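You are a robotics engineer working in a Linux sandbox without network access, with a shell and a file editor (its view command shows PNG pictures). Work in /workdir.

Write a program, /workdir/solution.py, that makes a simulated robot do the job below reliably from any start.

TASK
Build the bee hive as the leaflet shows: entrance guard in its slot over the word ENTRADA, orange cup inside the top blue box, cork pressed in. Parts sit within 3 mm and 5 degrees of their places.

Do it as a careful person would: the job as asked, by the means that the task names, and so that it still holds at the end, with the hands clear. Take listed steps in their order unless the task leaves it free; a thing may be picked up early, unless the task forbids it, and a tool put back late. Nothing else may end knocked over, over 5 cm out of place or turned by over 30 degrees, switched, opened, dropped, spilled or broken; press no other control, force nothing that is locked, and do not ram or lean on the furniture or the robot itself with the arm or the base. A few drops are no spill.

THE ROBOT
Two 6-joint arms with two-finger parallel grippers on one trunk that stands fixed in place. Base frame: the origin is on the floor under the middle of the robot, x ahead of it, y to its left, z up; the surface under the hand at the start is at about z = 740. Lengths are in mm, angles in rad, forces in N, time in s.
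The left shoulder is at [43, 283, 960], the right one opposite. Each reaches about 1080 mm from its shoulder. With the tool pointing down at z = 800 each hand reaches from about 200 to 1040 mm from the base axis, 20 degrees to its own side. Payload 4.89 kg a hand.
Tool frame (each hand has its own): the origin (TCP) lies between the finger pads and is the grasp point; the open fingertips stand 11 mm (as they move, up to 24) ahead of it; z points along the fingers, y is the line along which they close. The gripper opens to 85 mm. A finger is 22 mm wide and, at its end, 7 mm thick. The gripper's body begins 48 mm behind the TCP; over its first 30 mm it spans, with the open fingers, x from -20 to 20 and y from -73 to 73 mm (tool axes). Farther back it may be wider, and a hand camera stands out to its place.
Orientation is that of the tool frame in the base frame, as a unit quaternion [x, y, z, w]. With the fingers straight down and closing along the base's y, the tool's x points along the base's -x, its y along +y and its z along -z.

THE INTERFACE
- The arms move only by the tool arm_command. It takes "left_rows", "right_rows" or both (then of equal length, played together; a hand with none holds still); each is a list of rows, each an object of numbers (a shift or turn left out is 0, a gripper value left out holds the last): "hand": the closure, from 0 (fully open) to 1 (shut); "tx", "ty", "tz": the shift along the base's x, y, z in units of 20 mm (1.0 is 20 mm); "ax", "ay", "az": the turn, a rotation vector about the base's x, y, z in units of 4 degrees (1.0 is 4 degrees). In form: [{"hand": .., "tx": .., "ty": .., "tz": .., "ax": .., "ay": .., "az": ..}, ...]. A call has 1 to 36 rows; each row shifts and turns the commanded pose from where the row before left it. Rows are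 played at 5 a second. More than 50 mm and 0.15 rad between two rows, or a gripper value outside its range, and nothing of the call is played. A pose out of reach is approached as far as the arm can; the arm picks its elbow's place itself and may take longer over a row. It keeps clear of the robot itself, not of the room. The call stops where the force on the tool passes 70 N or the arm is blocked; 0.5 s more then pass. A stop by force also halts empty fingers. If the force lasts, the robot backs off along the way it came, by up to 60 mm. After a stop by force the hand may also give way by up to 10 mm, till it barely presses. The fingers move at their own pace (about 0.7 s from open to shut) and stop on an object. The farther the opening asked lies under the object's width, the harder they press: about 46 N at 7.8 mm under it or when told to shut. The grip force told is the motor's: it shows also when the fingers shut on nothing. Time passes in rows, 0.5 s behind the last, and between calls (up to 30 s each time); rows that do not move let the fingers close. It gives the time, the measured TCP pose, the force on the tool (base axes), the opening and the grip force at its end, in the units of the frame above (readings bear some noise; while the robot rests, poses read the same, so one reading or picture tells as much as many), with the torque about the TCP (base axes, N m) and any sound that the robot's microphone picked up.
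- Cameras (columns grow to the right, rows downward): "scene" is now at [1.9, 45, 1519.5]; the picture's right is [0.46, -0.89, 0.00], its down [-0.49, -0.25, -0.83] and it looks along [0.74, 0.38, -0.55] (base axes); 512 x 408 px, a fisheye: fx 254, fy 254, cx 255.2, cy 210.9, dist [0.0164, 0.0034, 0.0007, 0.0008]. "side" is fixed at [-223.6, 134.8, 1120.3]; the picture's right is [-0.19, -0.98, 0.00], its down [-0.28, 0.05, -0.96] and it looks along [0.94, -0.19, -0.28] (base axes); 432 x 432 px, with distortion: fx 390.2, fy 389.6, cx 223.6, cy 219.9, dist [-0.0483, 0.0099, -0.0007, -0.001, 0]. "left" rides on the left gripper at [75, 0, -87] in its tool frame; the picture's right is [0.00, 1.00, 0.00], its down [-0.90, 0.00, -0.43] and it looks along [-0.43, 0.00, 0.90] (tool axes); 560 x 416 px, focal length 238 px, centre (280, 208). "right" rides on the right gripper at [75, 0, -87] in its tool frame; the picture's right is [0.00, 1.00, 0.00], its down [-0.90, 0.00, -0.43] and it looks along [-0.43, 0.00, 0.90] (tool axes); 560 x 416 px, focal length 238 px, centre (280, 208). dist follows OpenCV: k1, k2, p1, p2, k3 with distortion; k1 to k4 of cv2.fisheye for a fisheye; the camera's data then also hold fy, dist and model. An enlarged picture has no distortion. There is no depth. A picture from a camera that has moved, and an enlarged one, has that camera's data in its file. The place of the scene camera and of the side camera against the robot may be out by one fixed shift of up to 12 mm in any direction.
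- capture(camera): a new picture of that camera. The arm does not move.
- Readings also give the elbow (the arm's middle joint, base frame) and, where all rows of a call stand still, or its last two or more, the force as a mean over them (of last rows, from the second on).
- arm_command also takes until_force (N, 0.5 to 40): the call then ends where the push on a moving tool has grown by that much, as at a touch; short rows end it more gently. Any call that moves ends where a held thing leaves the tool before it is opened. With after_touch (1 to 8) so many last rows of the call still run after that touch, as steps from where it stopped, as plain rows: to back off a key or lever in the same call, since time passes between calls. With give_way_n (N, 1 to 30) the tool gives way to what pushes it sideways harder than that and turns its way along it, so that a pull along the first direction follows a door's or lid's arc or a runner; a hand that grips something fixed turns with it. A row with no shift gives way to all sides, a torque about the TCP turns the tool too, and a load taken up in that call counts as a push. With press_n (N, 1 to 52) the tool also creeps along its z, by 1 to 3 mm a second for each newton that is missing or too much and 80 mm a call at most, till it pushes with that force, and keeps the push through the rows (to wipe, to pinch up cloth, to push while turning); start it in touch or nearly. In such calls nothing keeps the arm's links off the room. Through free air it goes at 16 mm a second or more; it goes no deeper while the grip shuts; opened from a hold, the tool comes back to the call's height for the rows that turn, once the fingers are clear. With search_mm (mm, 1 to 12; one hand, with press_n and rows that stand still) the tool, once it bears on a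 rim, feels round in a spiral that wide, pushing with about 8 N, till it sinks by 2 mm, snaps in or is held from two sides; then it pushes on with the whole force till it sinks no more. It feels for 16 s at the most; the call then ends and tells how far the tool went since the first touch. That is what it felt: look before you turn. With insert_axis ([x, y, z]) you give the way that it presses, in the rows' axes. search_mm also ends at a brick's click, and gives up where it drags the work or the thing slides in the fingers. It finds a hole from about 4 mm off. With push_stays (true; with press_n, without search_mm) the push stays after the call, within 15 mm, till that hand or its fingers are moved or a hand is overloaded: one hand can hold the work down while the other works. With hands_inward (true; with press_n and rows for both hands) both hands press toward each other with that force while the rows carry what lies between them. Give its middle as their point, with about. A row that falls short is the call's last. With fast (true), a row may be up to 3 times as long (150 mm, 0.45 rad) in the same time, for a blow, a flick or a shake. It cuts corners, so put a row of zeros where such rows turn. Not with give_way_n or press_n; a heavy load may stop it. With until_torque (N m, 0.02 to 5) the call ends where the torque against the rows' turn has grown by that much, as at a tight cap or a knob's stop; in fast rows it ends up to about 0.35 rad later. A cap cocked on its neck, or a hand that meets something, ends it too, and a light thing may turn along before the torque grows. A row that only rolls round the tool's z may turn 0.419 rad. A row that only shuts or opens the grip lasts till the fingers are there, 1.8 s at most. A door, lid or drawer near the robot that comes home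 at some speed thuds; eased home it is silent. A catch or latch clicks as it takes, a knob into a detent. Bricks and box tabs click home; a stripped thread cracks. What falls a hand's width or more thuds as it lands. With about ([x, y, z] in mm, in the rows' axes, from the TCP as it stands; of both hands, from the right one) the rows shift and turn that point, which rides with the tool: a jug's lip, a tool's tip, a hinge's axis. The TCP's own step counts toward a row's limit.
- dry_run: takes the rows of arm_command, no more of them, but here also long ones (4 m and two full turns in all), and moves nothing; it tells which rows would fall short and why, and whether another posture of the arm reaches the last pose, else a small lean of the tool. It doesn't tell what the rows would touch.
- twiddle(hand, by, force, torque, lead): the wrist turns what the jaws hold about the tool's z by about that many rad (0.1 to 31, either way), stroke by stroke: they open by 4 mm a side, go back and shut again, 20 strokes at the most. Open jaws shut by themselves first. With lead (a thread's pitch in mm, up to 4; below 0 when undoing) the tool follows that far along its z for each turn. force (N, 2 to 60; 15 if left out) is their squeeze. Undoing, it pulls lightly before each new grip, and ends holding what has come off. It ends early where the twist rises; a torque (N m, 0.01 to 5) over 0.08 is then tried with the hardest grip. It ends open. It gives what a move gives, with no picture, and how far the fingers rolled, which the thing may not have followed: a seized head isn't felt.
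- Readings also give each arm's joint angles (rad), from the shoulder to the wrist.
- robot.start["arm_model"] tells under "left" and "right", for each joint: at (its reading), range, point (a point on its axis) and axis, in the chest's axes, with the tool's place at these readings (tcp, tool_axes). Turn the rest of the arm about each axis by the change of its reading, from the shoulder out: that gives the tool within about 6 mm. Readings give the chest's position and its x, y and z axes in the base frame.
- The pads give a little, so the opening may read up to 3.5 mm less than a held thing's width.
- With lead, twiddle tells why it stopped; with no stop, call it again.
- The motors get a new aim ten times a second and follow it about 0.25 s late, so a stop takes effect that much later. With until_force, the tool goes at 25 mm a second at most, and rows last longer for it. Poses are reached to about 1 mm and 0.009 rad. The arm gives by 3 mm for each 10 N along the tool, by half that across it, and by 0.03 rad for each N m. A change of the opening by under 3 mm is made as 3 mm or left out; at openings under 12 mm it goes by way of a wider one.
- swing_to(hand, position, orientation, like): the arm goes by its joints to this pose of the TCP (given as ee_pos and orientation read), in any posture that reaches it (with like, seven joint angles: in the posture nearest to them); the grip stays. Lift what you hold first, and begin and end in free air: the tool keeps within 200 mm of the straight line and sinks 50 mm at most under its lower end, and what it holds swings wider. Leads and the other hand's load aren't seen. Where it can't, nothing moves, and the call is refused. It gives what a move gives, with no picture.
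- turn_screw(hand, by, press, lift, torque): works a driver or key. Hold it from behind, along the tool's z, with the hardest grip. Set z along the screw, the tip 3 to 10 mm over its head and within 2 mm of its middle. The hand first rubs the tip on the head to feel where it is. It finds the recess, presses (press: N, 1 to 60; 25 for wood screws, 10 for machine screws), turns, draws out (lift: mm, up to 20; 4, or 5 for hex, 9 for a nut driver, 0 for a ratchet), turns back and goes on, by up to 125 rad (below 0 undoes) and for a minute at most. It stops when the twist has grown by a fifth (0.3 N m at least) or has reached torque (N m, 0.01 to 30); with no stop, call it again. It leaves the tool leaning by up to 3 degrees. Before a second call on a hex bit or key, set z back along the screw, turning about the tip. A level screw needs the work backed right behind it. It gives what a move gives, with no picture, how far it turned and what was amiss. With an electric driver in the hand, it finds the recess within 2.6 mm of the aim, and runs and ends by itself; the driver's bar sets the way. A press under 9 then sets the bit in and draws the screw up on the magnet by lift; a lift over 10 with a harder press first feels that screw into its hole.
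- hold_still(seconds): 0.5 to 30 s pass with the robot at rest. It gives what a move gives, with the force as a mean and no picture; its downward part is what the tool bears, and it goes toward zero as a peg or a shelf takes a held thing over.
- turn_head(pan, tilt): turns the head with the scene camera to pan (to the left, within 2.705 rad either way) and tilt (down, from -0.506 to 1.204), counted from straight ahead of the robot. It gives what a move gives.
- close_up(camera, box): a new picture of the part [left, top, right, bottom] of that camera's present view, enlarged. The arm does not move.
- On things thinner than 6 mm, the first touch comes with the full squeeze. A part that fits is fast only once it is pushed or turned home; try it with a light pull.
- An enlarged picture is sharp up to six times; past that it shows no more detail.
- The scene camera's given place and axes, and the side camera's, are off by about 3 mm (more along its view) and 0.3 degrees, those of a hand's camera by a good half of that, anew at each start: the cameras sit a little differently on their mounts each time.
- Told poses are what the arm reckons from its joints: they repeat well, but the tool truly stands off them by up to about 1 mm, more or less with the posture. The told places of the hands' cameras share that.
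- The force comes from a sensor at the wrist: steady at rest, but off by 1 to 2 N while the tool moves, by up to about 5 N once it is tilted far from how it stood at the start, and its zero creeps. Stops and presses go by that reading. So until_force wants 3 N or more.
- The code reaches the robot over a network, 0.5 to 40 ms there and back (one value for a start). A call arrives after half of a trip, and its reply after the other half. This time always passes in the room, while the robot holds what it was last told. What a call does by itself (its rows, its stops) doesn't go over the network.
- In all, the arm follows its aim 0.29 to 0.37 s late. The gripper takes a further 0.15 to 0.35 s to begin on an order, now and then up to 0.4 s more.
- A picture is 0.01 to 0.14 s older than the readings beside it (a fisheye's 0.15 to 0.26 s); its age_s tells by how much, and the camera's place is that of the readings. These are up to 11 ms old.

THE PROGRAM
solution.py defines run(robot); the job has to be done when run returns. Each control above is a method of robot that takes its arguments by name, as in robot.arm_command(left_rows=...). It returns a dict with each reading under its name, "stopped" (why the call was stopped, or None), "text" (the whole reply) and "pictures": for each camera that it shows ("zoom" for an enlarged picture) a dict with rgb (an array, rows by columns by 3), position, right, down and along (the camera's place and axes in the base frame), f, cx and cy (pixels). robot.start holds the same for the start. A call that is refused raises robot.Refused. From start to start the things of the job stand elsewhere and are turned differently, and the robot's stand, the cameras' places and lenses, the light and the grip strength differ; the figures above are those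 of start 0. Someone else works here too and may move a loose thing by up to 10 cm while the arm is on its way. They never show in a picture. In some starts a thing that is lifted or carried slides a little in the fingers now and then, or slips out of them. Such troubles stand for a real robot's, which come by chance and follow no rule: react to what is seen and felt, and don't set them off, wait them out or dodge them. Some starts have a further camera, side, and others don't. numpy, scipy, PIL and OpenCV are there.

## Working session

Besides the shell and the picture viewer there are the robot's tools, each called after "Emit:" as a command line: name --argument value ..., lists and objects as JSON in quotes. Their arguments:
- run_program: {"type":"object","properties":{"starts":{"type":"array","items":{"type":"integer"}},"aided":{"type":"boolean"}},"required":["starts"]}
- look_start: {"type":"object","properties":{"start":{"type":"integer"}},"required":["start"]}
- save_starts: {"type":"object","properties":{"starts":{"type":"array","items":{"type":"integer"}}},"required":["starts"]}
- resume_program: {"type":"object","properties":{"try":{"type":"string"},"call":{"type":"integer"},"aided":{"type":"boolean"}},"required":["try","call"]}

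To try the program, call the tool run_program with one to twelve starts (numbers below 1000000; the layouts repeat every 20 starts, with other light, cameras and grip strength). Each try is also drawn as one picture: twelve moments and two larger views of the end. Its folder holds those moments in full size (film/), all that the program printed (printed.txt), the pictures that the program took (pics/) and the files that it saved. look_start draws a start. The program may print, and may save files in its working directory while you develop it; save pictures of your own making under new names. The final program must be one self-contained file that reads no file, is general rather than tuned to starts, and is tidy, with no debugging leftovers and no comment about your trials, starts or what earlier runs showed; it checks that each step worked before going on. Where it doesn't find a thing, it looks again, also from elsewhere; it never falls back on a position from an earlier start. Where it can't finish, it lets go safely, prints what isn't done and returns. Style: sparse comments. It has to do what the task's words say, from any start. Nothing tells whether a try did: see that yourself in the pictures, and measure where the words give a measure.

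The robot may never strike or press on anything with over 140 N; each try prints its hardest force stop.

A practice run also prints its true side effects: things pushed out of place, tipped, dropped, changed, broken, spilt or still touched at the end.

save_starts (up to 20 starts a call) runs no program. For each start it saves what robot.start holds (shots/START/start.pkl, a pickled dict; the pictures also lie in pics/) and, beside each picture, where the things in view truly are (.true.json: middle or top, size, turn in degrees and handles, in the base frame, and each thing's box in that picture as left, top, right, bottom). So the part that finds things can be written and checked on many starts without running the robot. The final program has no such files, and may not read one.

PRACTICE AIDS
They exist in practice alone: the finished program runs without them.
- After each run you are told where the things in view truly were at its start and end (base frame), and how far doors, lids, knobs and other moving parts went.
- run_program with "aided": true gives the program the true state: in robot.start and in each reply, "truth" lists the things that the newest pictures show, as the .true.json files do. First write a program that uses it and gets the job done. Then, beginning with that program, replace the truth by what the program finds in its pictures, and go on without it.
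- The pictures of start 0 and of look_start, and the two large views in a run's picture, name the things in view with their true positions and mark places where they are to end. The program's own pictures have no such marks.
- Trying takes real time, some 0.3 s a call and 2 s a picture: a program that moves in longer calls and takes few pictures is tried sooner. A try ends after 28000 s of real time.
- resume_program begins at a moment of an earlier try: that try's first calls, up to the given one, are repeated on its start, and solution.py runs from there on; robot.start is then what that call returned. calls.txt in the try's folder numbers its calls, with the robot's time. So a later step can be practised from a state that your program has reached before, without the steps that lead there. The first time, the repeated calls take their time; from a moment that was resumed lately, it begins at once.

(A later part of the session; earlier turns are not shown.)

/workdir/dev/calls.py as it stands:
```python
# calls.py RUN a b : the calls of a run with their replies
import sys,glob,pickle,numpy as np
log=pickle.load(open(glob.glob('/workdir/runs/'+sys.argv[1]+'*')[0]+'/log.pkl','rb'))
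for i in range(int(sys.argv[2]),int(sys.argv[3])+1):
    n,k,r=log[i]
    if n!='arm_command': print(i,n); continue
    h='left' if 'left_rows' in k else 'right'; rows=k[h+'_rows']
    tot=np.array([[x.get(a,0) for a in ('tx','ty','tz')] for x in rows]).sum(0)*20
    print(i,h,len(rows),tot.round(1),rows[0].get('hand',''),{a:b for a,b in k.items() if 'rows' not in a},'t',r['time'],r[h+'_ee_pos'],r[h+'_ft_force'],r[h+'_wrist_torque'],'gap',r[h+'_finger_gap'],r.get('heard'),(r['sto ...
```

```bash
cd /workdir; for s in 1003 1004; do echo == $s; grep -v -E " find |calibrate|centre" runs/031_start$s/trace.txt | grep -E "yellow|blue|FLIP|grip|lower|STOP" | head -75 | cut -c1-185; done
```

```text
== 1003
c29 25s #11 spot blue box [[737.2, 251.7, 739.5] yaw 7.4 tilt 0.0 e0.96 c0.99 s1.00 m85] d[-3.6, 3.5, -0.5] w[-0.0, -0.0, 0.1]
c32 26s #15 spot blue box [[737.3, 251.7, 739.3] yaw 7.5 tilt 0.1 e0.95 c0.98 s1.00 m96] d[-0.0, 0.2, 0.1] w[-0.0, -0.0, 0.1]
c35 28s #20 spot blue box [[749.3, -188.5, 739.8] yaw -179.0 tilt 0.0 e0.97 c1.00 s0.92 m73] d[-0.2, 8.2, -0.2] w[-0.0, -0.0, 0.5]
c35 28s #21 spot blue box [[737.1, 252.6, 739.0] yaw 7.5 tilt 0.1 e0.98 c0.99 s0.98 m101] d[-0.2, 0.9, -0.3] w[0.0, 0.0, -0.1]
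c35 31s CANNOT FLIP yellow box
c35 31s plan yellow box [left cost 0.1 later None drop 0.0 place lean 0 cam -180 at [834.0, 60.0, 764.0]] from [903.0, 224.0, 740.0] lean 0
c40 31s #24 spot yellow box [[899.0, 229.6, 739.9] yaw -14.1 tilt 0.0 e0.92 c0.90 s0.90 m74 r17] d[-3.6, 5.1, -0.1] w[0.0, -0.0, 0.4]
c40 31s #25 spot blue box [[736.2, 252.1, 739.5] yaw 7.4 tilt 0.1 e0.98 c1.00 s0.86 m95] d[-0.9, -0.6, 0.7] w[0.0, 0.0, -0.0]
c43 31s #27 between yellow box [[899.2, 229.6, 739.6] yaw -14.1 tilt 0.1 e0.90 c0.93 s0.79 m65 r20] d[0.1, -0.0, -0.3] w[-0.0, -0.0, -0.0]
c44 31s grip 17.20 37.80 [-0.7, 0.6, 0.7]
c46 31s #28 held yellow box [[899.0, 229.6, 759.5] yaw -14.0 tilt 0.1 e0.90 c0.89 s0.81 m68 r22] d[-0.4, -0.2, 0.2] w[0.3, -0.5, -0.1]
c51 32s #29 held yellow box [[835.1, 59.6, 777.4] yaw -89.7 tilt 0.2 e0.89 c0.88 s0.81 m67 r17] d[-0.1, 0.0, -0.1] w[-0.1, 0.0, -0.0]
c53 32s lower [0.11, 0.82, 0.09] [-0.6, 0.5, 1.1] [-0.06, -0.07, -0.03]
c59 32s #30 check yellow box [[836.3, 59.2, 764.7] yaw -90.1 tilt 0.5 e0.94 c0.93 s0.88 m81 r23] d[0.2, 1.0, 0.1] w[0.3, -0.3, -0.1]
c61 32s #31 fixed yellow box [[835.9, 59.1, 764.5] yaw -90.2 tilt 0.1 e0.97 c0.82 s0.97 m84 r13] d[-0.5, -0.1, -0.2] w[-0.0, -0.1, -0.1]
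c69 33s grip 40.00 18.30 [1.0, 0.5, 1.4]
c76 34s #38 fixed yellow box [[836.4, 59.3, 764.1] yaw -90.2 tilt 0.2 e0.87 c0.82 s0.45 m38 r15] d[0.5, 0.3, -0.4] w[-0.0, -0.1, 0.0]
c81 34s #39 fixed yellow box [[836.2, 59.2, 764.0] yaw -90.1 tilt 0.2 e0.85 c0.87 s0.49 m37 r16] d[-0.2, -0.2, -0.2] w[0.0, 0.0, 0.1]
c84 34s #41 fixed yellow box [[834.3, 59.5, 764.2] yaw -89.8 tilt 0.2 e0.91 c0.87 s0.93 m79 r18] d[-1.8, 0.3, 0.3] w[-0.0, -0.0, 0.3]
c92 35s grip 16.80 37.80 [-1.0, 0.5, 2.0]
c100 35s lower [-0.16, -0.06, -0.3] [0.2, 0.3, 0.5] [0.03, 0.01, -0.07]
c104 39s plan blue box [right cost 6.3 later 0 drop 0.0 place lean 54 cam 120 at [670.0, -329.0, 802.0]] from [749.0, -189.0, 740.0] lean 36
c108 40s #47 spot blue box [[747.3, -187.9, 739.5] yaw -178.9 tilt 0.1 e0.96 c0.99 s0.99 m82] d[-2.1, 0.8, -0.2] w[0.0, 0.1, 0.2]
c111 40s #48 between blue box [[747.3, -186.7, 739.5] yaw -178.8 tilt 0.2 e0.97 c0.98 s0.76 m35] d[0.0, 1.1, 0.0] w[0.1, 0.1, 0.1]
c112 40s grip 16.80 37.50 [-1.7, 1.0, -1.9]
c114 40s #49 held blue box [[746.9, -186.7, 759.3] yaw -178.8 tilt 0.1 e0.91 c0.97 s0.74 m30] d[-0.2, -0.9, -0.1] w[-0.0, 0.1, 0.0]
c119 40s #50 held blue box [[670.5, -328.6, 873.8] yaw 29.9 tilt 90.0 e0.93 c0.99 s0.74 m30] d[0.1, 0.0, -0.1] w[0.1, 0.1, -0.0]
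c121 40s lower [-0.33, 0.28, -0.46] [-2.7, 1.2, -2.6] [0.1, -0.06, -0.09]
c123 40s plan blue box [right cost 5.1 later 0 drop 0.0 place lean 30 cam 135 at [741.0, -167.0, 782.0]] from [670.0, -329.0, 802.0] lean 60
c129 40s #52 spot blue box [[670.6, -329.5, 801.0] yaw 30.1 tilt 89.7 e0.92 c0.98 s0.81 m29] d[0.4, -0.8, -0.9] w[-0.4, 0.1, 0.1]
c132 40s #54 between blue box [[669.8, -330.9, 800.7] yaw 31.7 tilt 88.7 e0.46 c0.33 s0.84 m-99] d[-0.3, -1.2, 0.1] w[-0.7, -0.9, 1.7]
c133 40s plan blue box [right cost 5.1 later 0 drop 0.0 place lean 30 cam 135 at [711.0, -167.0, 782.0]] from [671.0, -329.0, 801.0] lean 60
c136 52s #56 spot blue box [[719.8, -414.5, 781.7] yaw 30.3 tilt 179.7 e0.83 c0.99 s0.93 m20] d[38.6, -66.9, -40.4] w[78.1, 45.4, -0.3]
c136 52s FLIPPED blue box
c136 60s plan blue box [right cost 5.0 later 3.6047474484311772 drop 0.0 place lean 60 cam -60 at [790.0, -149.0, 802.0]] from [720.0, -415.0, 782.0] lean 30
c139 65s #59 spot blue box [[719.3, -414.6, 781.8] yaw 30.5 tilt 179.6 e0.77 c0.99 s0.99 m24] d[-0.3, -0.0, 0.2] w[0.0, -0.6, 0.3]
c142 74s plan blue box [right cost 5.1 later 3.6047474484311772 drop 0.0 place lean 60 cam -60 at [790.0, -149.0, 802.0]] from [719.0, -415.0, 782.0] lean 30
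c145 79s #62 spot blue box [[719.2, -414.8, 781.7] yaw 30.5 tilt 179.8 e0.78 c0.99 s0.99 m25] d[-0.1, -0.2, -0.1] w[0.0, 0.1, 0.0]
c148 88s plan blue box [right cost 5.1 later 3.6047474484311772 drop 0.0 place lean 60 cam -60 at [790.0, -149.0, 802.0]] from [719.0, -415.0, 782.0] lean 30
c151 93s #65 spot blue box [[719.1, -414.4, 781.8] yaw 30.6 tilt 179.6 e0.80 c0.99 s0.99 m27] d[-0.0, 0.3, 0.1] w[-0.2, -0.1, 0.1]
c154 93s TROUBLE blue box it could not be taken
c154 102s plan blue box [right cost 5.1 later 3.6047474484311772 drop 0.0 place lean 60 cam -60 at [790.0, -149.0, 802.0]] from [719.0, -414.0, 782.0] lean 30
c157 107s #68 spot blue box [[719.4, -414.7, 781.7] yaw 30.5 tilt 179.7 e0.79 c0.99 s0.99 m26] d[0.2, -0.2, -0.1] w[0.1, 0.1, -0.1]
c160 115s plan blue box [right cost 5.1 later 3.6047474484311772 drop 0.0 place lean 60 cam -60 at [790.0, -149.0, 802.0]] from [719.0, -415.0, 782.0] lean 30
c163 120s #71 spot blue box [[719.2, -414.7, 781.8] yaw 30.6 tilt 179.7 e0.78 c0.99 s0.99 m24] d[-0.2, -0.0, 0.1] w[-0.0, 0.0, 0.0]
c166 129s plan blue box [right cost 5.1 later 3.6047474484311772 drop 0.0 place lean 60 cam -60 at [790.0, -149.0, 802.0]] from [719.0, -415.0, 782.0] lean 30
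c169 136s #74 spot blue box [[719.3, -414.7, 781.7] yaw 30.6 tilt 179.7 e0.77 c0.99 s0.99 m24] d[0.1, -0.0, -0.1] w[-0.0, 0.0, 0.0]
c172 144s plan blue box [right cost 5.1 later 3.6047474484311772 drop 0.0 place lean 60 cam -60 at [790.0, -149.0, 802.0]] from [719.0, -415.0, 782.0] lean 30
c175 149s #77 spot blue box [[719.4, -414.7, 781.6] yaw 30.5 tilt 179.7 e0.80 c0.99 s0.99 m27] d[0.1, -0.0, -0.1] w[0.0, 0.0, -0.0]
c178 157s plan blue box [right cost 5.1 later 3.6047474484311772 drop 0.0 place lean 60 cam -60 at [790.0, -149.0, 802.0]] from [719.0, -415.0, 782.0] lean 30
c181 162s #80 spot blue box [[719.2, -414.7, 781.7] yaw 30.5 tilt 179.7 e0.77 c0.99 s0.99 m24] d[-0.1, 0.1, 0.1] w[0.1, -0.1, -0.0]
c184 163s TROUBLE blue box it could not be taken
c184 170s plan blue box [right cost 5.1 later 3.6047474484311772 drop 0.0 place lean 60 cam -60 at [790.0, -149.0, 802.0]] from [719.0, -415.0, 782.0] lean 30
c187 176s #83 spot blue box [[719.3, -414.6, 781.6] yaw 30.6 tilt 179.6 e0.78 c0.99 s0.99 m25] d[0.1, 0.1, -0.0] w[-0.1, -0.1, 0.1]
c190 184s plan blue box [right cost 5.1 later 3.6047474484311772 drop 0.0 place lean 60 cam -60 at [790.0, -149.0, 802.0]] from [719.0, -415.0, 782.0] lean 30
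c193 189s #86 spot blue box [[719.2, -414.8, 781.6] yaw 30.6 tilt 179.6 e0.78 c0.99 s0.99 m25] d[-0.1, -0.3, -0.0] w[-0.0, 0.1, -0.0]
c196 197s plan blue box [right cost 5.1 later 3.6047474484311772 drop 0.0 place lean 60 cam -60 at [790.0, -149.0, 802.0]] from [719.0, -415.0, 782.0] lean 30
c199 202s #89 spot blue box [[719.3, -414.9, 781.5] yaw 30.6 tilt 179.6 e0.79 c0.99 s0.99 m26] d[0.0, -0.1, -0.1] w[-0.0, -0.0, -0.0]
c202 210s plan blue box [right cost 5.1 later 3.6047474484311772 drop 0.0 place lean 60 cam -60 at [790.0, -149.0, 802.0]] from [719.0, -415.0, 782.0] lean 30
c205 215s #92 spot blue box [[719.3, -414.6, 781.7] yaw 30.6 tilt 179.6 e0.78 c0.99 s0.99 m25] d[0.0, 0.3, 0.1] w[0.0, -0.0, 0.0]
c208 223s plan blue box [right cost 5.1 later 3.6047474484311772 drop 0.0 place lean 60 cam -60 at [790.0, -149.0, 802.0]] from [719.0, -415.0, 782.0] lean 30
c211 228s #95 spot blue box [[719.4, -414.6, 781.6] yaw 30.5 tilt 179.7 e0.79 c0.99 s0.99 m26] d[0.1, 0.0, -0.0] w[0.1, 0.0, -0.1]
c214 228s TROUBLE blue box it could not be taken
c214 236s plan blue box [right cost 5.1 later 3.6047474484311772 drop 0.0 place lean 60 cam -60 at [790.0, -149.0, 802.0]] from [719.0, -415.0, 782.0] lean 30
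c217 242s #98 spot blue box [[719.3, -414.7, 781.7] yaw 30.6 tilt 179.6 e0.79 c0.99 s0.99 m26] d[-0.0, -0.1, 0.1] w[-0.0, -0.1, 0.1]
c220 250s plan blue box [right cost 5.1 later 3.6047474484311772 drop 0.0 place lean 60 cam -60 at [790.0, -149.0, 802.0]] from [719.0, -415.0, 782.0] lean 30
c223 255s #101 spot blue box [[719.2, -414.7, 781.8] yaw 30.6 tilt 179.6 e0.77 c0.99 s0.99 m24] d[-0.1, -0.0, 0.1] w[-0.0, 0.1, -0.0]
c226 262s plan blue box [right cost 5.1 later 3.6047474484311772 drop 0.0 place lean 60 cam -60 at [790.0, -149.0, 802.0]] from [719.0, -415.0, 782.0] lean 30
c229 267s #104 spot blue box [[719.3, -414.6, 781.8] yaw 30.5 tilt 179.7 e0.79 c0.99 s0.99 m26] d[0.1, 0.1, 0.0] w[0.1, 0.0, -0.0]
c232 275s plan blue box [right cost 5.1 later 3.6047474484311772 drop 0.0 place lean 60 cam -60 at [790.0, -149.0, 802.0]] from [719.0, -415.0, 782.0] lean 30
c235 281s #107 spot blue box [[719.2, -414.6, 781.8] yaw 30.5 tilt 179.6 e0.79 c0.99 s0.99 m26] d[-0.0, -0.0, -0.1] w[-0.0, -0.1, -0.0]
c238 289s plan blue box [right cost 5.1 later 3.6047474484311772 drop 0.0 place lean 60 cam -60 at [790.0, -149.0, 802.0]] from [719.0, -415.0, 782.0] lean 30
c241 294s #110 spot blue box [[719.4, -414.7, 781.9] yaw 30.5 tilt 179.7 e0.80 c0.99 s0.99 m27] d[0.1, -0.1, 0.1] w[-0.1, 0.1, 0.0]
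c244 294s TROUBLE blue box it could not be taken
c244 302s plan blue box [right cost 5.1 later 3.6047474484311772 drop 0.0 place lean 60 cam -60 at [790.0, -149.0, 802.0]] from [719.0, -415.0, 782.0] lean 30
== 1004
c29 29s #11 spot yellow box [[916.4, 35.2, 739.4] yaw -90.5 tilt 0.0 e0.97 c0.99 s0.86 m71 r25] d[-2.4, -2.5, -0.6] w[0.0, -0.0, -0.1]
c37 36s grip 40.00 17.10 [-0.2, -0.1, 0.2]
c45 37s lower [-0.37, 0.23, -1.37] [-0.3, -0.5, 0.9] [0.08, -0.05, 0.01]
c50 37s #25 spot blue box [[717.7, -1.1, 739.4] yaw 10.1 tilt 0.0 e0.97 c0.99 s1.00 m90] d[-3.9, -2.1, -0.6] w[0.0, -0.0, 0.1]
c54 38s #30 spot blue box [[734.9, -284.5, 739.1] yaw 71.2 tilt 0.0 e0.95 c0.99 s1.00 m82] d[-4.3, -1.8, -0.9] w[-0.0, -0.0, -0.0]
c54 38s #31 spot blue box [[717.9, -1.4, 738.9] yaw 10.2 tilt 0.0 e0.95 c1.00 s1.00 m97] d[0.1, -0.2, -0.3] w[0.0, -0.0, 0.0]
c54 39s plan yellow box [right cost 6.8 later 0 drop 0.0 place lean 54 cam 105 at [697.0, -476.0, 802.0]] from [917.0, 35.0, 739.0] lean 36
c57 40s #33 spot yellow box [[916.9, 34.4, 739.1] yaw -90.6 tilt 0.1 e0.97 c1.00 s0.96 m95 r27] d[0.3, -0.5, -0.0] w[0.0, -0.1, -0.1]
c60 40s #34 between yellow box [[916.9, 34.6, 739.2] yaw -90.6 tilt 0.2 e0.90 c0.82 s0.81 m47 r25] d[-0.0, 0.1, 0.2] w[0.0, 0.0, -0.0]
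c61 40s grip 16.80 37.10 [-0.6, -2.9, 1.1]
c63 40s #35 held yellow box [[916.0, 34.9, 759.3] yaw -90.6 tilt 0.4 e0.87 c0.76 s0.80 m41 r26] d[0.1, -0.2, 0.1] w[-0.1, 0.0, 0.0]
c68 40s #36 held yellow box [[697.8, -476.0, 874.9] yaw -164.7 tilt 90.3 e0.91 c1.00 s0.80 m46 r25] d[-0.0, 0.0, 0.0] w[0.1, 0.2, -0.2]
c70 40s lower [0.09, 0.01, -1.09] [-1.5, 1.1, 0.3] [-0.15, -0.26, -0.14]
c72 40s plan yellow box [right cost 4.7 later 0 drop 0.0 place lean 40 cam -180 at [704.0, -501.0, 792.0]] from [697.0, -476.0, 802.0] lean 50
c77 40s #38 spot yellow box [[699.0, -477.4, 801.1] yaw -164.9 tilt 89.7 e0.95 c1.00 s0.93 m57 r22] d[1.7, -1.6, -0.7] w[-0.3, -0.0, 0.1]
c80 40s #40 between yellow box [[698.6, -477.4, 801.5] yaw -164.7 tilt 89.9 e0.90 c1.00 s0.87 m41 r21] d[-0.3, 0.1, 0.3] w[0.2, 0.0, 0.2]
c81 40s grip 34.00 36.60 [1.5, -1.5, -0.4]
c82 40s TROUBLE yellow box it has left the fingers
c86 41s #41 spot blue box [[734.0, -283.6, 738.8] yaw 71.4 tilt 0.0 e0.97 c1.00 s1.00 m91] d[-1.1, 1.1, 0.2] w[0.0, -0.0, 0.3]
c86 54s #43 spot yellow box [[724.6, -529.2, 733.1] yaw 27.6 tilt 2.6 e0.80 c0.81 s1.00 m36 r-2] d[20.7, -27.7, -43.1] w[-47.5, 113.8, -121.6]
c86 54s #44 spot blue box [[734.0, -283.6, 738.9] yaw 71.4 tilt 0.1 e0.97 c1.00 s1.00 m91] d[-0.0, 0.0, -0.0] w[0.0, -0.0, 0.0]
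c88 65s #47 spot yellow box [[730.1, -529.1, 731.0] yaw 27.9 tilt 3.2 e0.75 c0.73 s1.00 m33 r-3] d[2.6, -0.6, -1.7] w[-0.9, -4.8, 0.1]
c90 73s #50 spot yellow box [[729.7, -533.2, 734.9] yaw 27.7 tilt 6.5 e0.74 c0.60 s1.00 m36 r-1] d[-0.4, -1.5, 3.9] w[-5.9, 0.8, -0.4]
c99 78s #52 spot blue box [[734.1, -283.5, 739.0] yaw 71.4 tilt 0.1 e0.95 c1.00 s0.98 m86] d[0.1, 0.0, 0.2] w[0.0, -0.0, -0.0]
c99 85s #53 spot yellow box [[727.9, -528.1, 731.8] yaw 27.8 tilt 1.6 e0.79 c0.66 s1.00 m38 r1] d[5.1, -5.8, -6.0] w[1.1, -1.2, 0.0]
c99 85s #54 spot blue box [[734.1, -283.6, 739.1] yaw 71.3 tilt 0.2 e0.95 c1.00 s0.98 m86] d[0.0, -0.0, 0.0] w[0.0, -0.0, -0.0]
c101 94s #56 spot yellow box [[729.3, -526.5, 732.6] yaw 27.8 tilt 3.9 e0.74 c0.74 s1.00 m35 r-1] d[0.7, 0.7, 1.0] w[1.3, -1.6, 0.1]
c110 99s #59 spot blue box [[734.2, -283.9, 738.9] yaw 71.3 tilt 0.2 e0.95 c1.00 s0.94 m82] d[0.1, -0.4, -0.1] w[0.0, -0.0, -0.0]
c110 99s #60 spot yellow box [[727.8, -529.3, 791.1] yaw -152.4 tilt 179.8 e0.92 c0.70 s1.00 m33 r7] d[-2.7, -1.6, 3.1] w[0.3, 0.6, -0.2]
c110 99s #62 spot blue box [[734.2, -283.8, 738.8] yaw 71.3 tilt 0.3 e0.95 c1.00 s0.94 m82] d[0.0, 0.0, -0.0] w[0.0, -0.0, -0.0]
c110 99s FLIPPED yellow box
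c110 104s plan yellow box [right cost 4.9 later 3.516181728379302 drop 0.0 place lean 50 cam -150 at [682.0, -514.0, 802.0]] from [728.0, -529.0, 791.0] lean 40
c113 104s #63 spot blue box [[733.7, -282.9, 739.2] yaw 71.3 tilt 0.3 e0.96 c0.99 s0.82 m76] d[-0.5, 0.9, 0.4] w[0.0, 0.0, 0.0]
c113 104s #64 spot yellow box [[726.9, -528.9, 790.3] yaw -152.2 tilt 179.2 e0.89 c0.79 s0.70 m29 r0] d[-1.1, 0.4, -1.0] w[-0.3, 0.4, 0.1]
c113 104s #65 spot blue box [[733.7, -282.9, 739.2] yaw 71.3 tilt 0.3 e0.96 c0.99 s0.82 m76] d[-0.0, 0.0, -0.0] w[0.0, 0.0, 0.0]
c116 104s #66 between yellow box [[726.5, -529.4, 791.2] yaw -152.5 tilt 179.5 e0.85 c0.81 s0.66 m20 r0] d[0.1, -0.4, 1.0] w[0.3, -1.1, -0.2]
c117 104s grip 34.00 36.80 [-0.8, 0.9, 2.8]
c119 105s #67 held yellow box [[727.8, -529.2, 813.9] yaw -150.7 tilt 176.7 e0.78 c0.85 s0.66 m16 r0] d[1.5, -1.7, -2.6] w[4.0, 0.9, 1.1]
c123 105s #68 spot blue box [[734.8, -282.6, 739.3] yaw 71.4 tilt 0.3 e0.95 c0.90 s0.98 m53] d[1.1, 0.2, 0.1] w[-0.0, -0.1, 0.0]
c124 105s #70 held yellow box [[679.8, -515.0, 873.5] yaw -61.2 tilt 90.7 e0.70 c0.00 s0.67 m-99 r0] d[0.7, -0.6, -0.7] w[1.3, 1.0, 0.5]
c126 105s lower [0.15, -0.67, 2.12] [-1.5, -1.0, -0.3] [0.12, -0.04, 0.03]
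c128 108s plan yellow box [right cost 3.5 later 0.09369257445608939 drop 0.0 place lean 36 cam 150 at [704.0, -501.0, 740.0]] from [682.0, -514.0, 802.0] lean 54
c133 108s #71 spot yellow box [[680.0, -517.5, 801.0] yaw -59.1 tilt 89.9 e0.94 c0.99 s0.88 m57 r22] d[-1.7, -3.2, -1.0] w[0.2, -0.0, 0.9]
c136 109s #72 between yellow box [[679.8, -517.8, 801.4] yaw -59.0 tilt 90.0 e0.94 c1.00 s0.82 m55 r27] d[-0.3, -0.2, 0.5] w[-0.2, -0.0, 0.1]
c137 109s grip 16.80 36.80 [1.6, 2.8, 0.2]
c139 109s #73 held yellow box [[680.1, -519.1, 822.4] yaw -59.1 tilt 89.9 e0.90 c1.00 s0.81 m46 r27] d[0.2, -0.5, -0.1] w[-0.1, 0.0, 0.1]
c144 109s #74 held yellow box [[704.9, -500.2, 810.4] yaw -119.7 tilt 0.5 e0.92 c0.94 s0.81 m50 r27] d[-0.0, 0.1, 0.1] w[0.0, -0.1, -0.2]
c146 109s lower [0.13, -0.47, -0.3] [0.8, -1.8, -1.1] [0.31, 0.11, 0.07]
c148 109s plan yellow box [right cost 0.1 later None drop 0.0 place lean 0 cam -180 at [836.0, -141.0, 764.0]] from [704.0, -501.0, 740.0] lean 0
c154 109s #76 spot yellow box [[704.4, -500.9, 739.2] yaw -119.9 tilt 0.1 e0.92 c0.85 s0.91 m90 r17] d[0.4, 0.0, -0.8] w[-0.0, -0.0, 0.1]
c157 109s #77 between yellow box [[704.1, -501.0, 739.0] yaw -119.9 tilt 0.1 e0.91 c0.93 s0.80 m64 r23] d[-0.3, -0.0, -0.1] w[-0.0, -0.0, -0.0]
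c158 109s grip 16.80 37.20 [-0.7, -0.5, 0.7]
c160 110s #78 held yellow box [[703.9, -500.6, 759.2] yaw -119.8 tilt 0.3 e0.92 c0.89 s0.81 m67 r23] d[-0.1, -0.5, -0.0] w[0.0, -0.0, -0.0]
c165 110s #79 held yellow box [[835.7, -141.3, 776.1] yaw -89.5 tilt 0.3 e0.87 c0.98 s0.81 m60 r14] d[-0.0, -0.0, 0.0] w[0.1, -0.0, -0.0]
c167 110s lower [0.26, 0.12, -0.13] [-0.5, 0.4, -0.3] [0.01, -0.1, -0.04]
c170 110s #80 check yellow box [[835.8, -140.9, 764.1] yaw -90.0 tilt 0.2 e0.90 c0.92 s0.89 m77 r15] d[0.1, 0.1, -0.1] w[0.1, -0.1, -0.1]
c172 110s #81 fixed yellow box [[835.5, -140.5, 764.0] yaw -90.0 tilt 0.1 e0.91 c0.82 s0.97 m81 r14] d[-0.3, 0.4, -0.0] w[0.0, -0.1, 0.0]
c180 111s grip 40.00 17.30 [-1.7, -0.5, 0.2]
c187 111s #87 fixed yellow box [[835.7, -140.5, 764.0] yaw -90.0 tilt 0.2 e0.83 c0.83 s0.46 m34 r11] d[0.2, -0.0, -0.0] w[-0.0, -0.1, 0.0]
c192 112s #88 fixed yellow box [[835.9, -140.5, 763.9] yaw -90.0 tilt 0.2 e0.85 c0.82 s0.51 m37 r14] d[0.1, 0.0, -0.1] w[0.0, -0.1, -0.0]
c194 112s #90 fixed yellow box [[835.4, -140.7, 764.0] yaw -90.0 tilt 0.2 e0.92 c0.70 s0.88 m71 r0] d[-0.4, -0.2, 0.1] w[0.0, 0.1, 0.0]
c198 112s #92 spot blue box [[734.3, -284.5, 738.9] yaw 71.3 tilt 0.3 e0.94 c1.00 s0.88 m84] d[-0.6, -1.8, -0.4] w[0.0, 0.0, -0.0]
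c202 112s grip 16.80 36.60 [-0.7, 0.0, 0.1]
c210 112s lower [-0.28, 0.06, -0.46] [0.6, -0.5, 0.6] [0.09, -0.13, -0.05]
c213 113s plan blue box [right cost 5.9 later 0 drop 0.0 place lean 54 cam -135 at [719.0, -396.0, 802.0]] from [734.0, -284.0, 739.0] lean 36
c217 113s #98 spot blue box [[734.9, -284.4, 739.1] yaw 71.4 tilt 0.2 e0.94 c0.99 s0.98 m80] d[0.6, 0.1, 0.3] w[-0.1, -0.1, 0.1]
c220 113s #99 between blue box [[735.2, -284.7, 739.3] yaw 71.3 tilt 0.3 e0.91 c0.98 s0.76 m29] d[0.2, -0.2, 0.2] w[-0.1, -0.0, -0.1]
c221 113s grip 16.80 36.50 [0.5, -1.8, 0.8]
c223 113s #100 held blue box [[735.7, -285.6, 759.7] yaw 71.1 tilt 0.5 e0.90 c0.96 s0.75 m26] d[-0.3, -0.4, 0.3] w[0.3, -0.1, -0.0]
c228 114s #101 held blue box [[719.4, -396.6, 875.2] yaw 134.7 tilt 90.4 e0.94 c0.99 s0.75 m27] d[0.2, -0.1, -0.1] w[-0.0, 0.3, 0.1]
c230 114s lower [-0.2, -0.94, -2.15] [1.5, 1.8, 0.1] [-0.18, 0.15, 0.03]
c232 114s plan blue box [right cost 5.1 later 0 drop 0.0 place lean 30 cam -180 at [734.0, -381.0, 782.0]] from [719.0, -396.0, 802.0] lean 60
c238 114s #104 spot blue box [[720.6, -394.5, 800.8] yaw 134.8 tilt 89.6 e0.94 c0.99 s0.81 m30] d[1.5, 1.3, -1.0] w[0.3, -0.3, -0.2]
c241 114s #107 between blue box [[724.1, -396.9, 801.2] yaw 136.8 tilt 88.8 e0.25 c0.16 s0.82 m-100] d[3.0, -1.9, 0.7] w[-0.2, -1.2, 2.0]
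c242 114s plan blue box [right cost 5.1 later 0 drop 0.0 place lean 30 cam -180 at [734.0, -381.0, 782.0]] from [721.0, -394.0, 801.0] lean 60
```

```bash
cd /workdir; cat dev/chips.py; python dev/calls.py 031_start1003 137 142 100; python dev/calls.py 031_start1003 130 133 100; python - <<'E'
import cv2,numpy as np
ims=[cv2.resize(cv2.imread(f'/workdir/runs/031_start{s}/f{k:03d}.jpg'),(640,475)) for s,k in ((1003,52),(1003,54),(1003,56),(1003,59),(1004,43),(1004,60),(1004,66),(1004,67),(1004,70))]
cv2.imwrite('/workdir/view/a.png',np.vstack([np.hstack(ims[i:i+3]) for i in range(0,9,3)]))
E
```

```text
# chips.py RUN n1 n2 ... : enlarged overlays of trace pictures
exec(open('/workdir/dev/common.py').read())
args=sys.argv[1:]; ims=[]
for a in args:
    if '_' in a: V=load_views(glob.glob('/workdir/runs/'+a+'*')[0]); continue
    k=int(a); w,name,v,p=V[k-1]; s=next(s for s in TS.values() if s.name==name) if name!='base' else BASE
    ims.append(chip(v,s,p,300,f'{k} {w}',rad=1.7*s.radius if s.radius<40 else None))
cv2.imwrite('/workdir/view/a.png',grid(ims,min(5,len(ims))))
137 right 3 [0 0 0] 0.24686258142644657 {} t 297.4 [685.1, -282.1, 899.7] [-0.1, -2.9, -0.3] [0.19, -0.04, 0.14] gap 64.3 None 
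138 right 33 [  64.4 -111.8  -70.9]  {} t 304.6 [749.3, -393.8, 829.2] [0.0, -0.5, 0.7] [0.12, 0.02, -0.01] gap 64.3 None 
139 capture
140 right 1 [-0.5  0.  -0.4]  {} t 310.9 [749.3, -393.8, 829.2] [0.2, -0.9, 0.2] [0.13, 0.04, -0.03] gap 64.3 None 
141 right 13 [ -0.5   0.  -48.2]  {'until_force': 5} t 313.3 [749.3, -393.5, 802.9] [-0.2, -0.9, 1.3] [0.2, 0.02, 0.02] gap 64.3 None stopped in row 9 (right hand): the force on the tool changed by as much as was asked; the commanded 
142 right 3 [-0.5 -0.3 25.9]  {} t 314.5 [747.6, -394.0, 828.6] [0.1, -0.7, 0.4] [0.13, 0.03, -0.03] gap 64.3 None 
130 right 1 [ 0.2 -0.9 -0. ]  {} t 264.9 [684.8, -281.2, 899.9] [-0.1, -2.6, 0.1] [0.23, -0.01, 0.14] gap 64.3 None 
131 right 31 [ 17.5 -31.1 -96.2]  {'until_force': 5} t 271.7 [702.3, -311.3, 804.4] [-0.3, -2.5, 1.0] [0.3, 0.04, 0.15] gap 64.3 None 
132 close_up
133 right 11 [-17.3  29.2  95.4]  {} t 274.6 [685.2, -282.1, 899.8] [-0.6, -2.6, -0.2] [0.19, -0.06, 0.17] gap 64.3 None 
```

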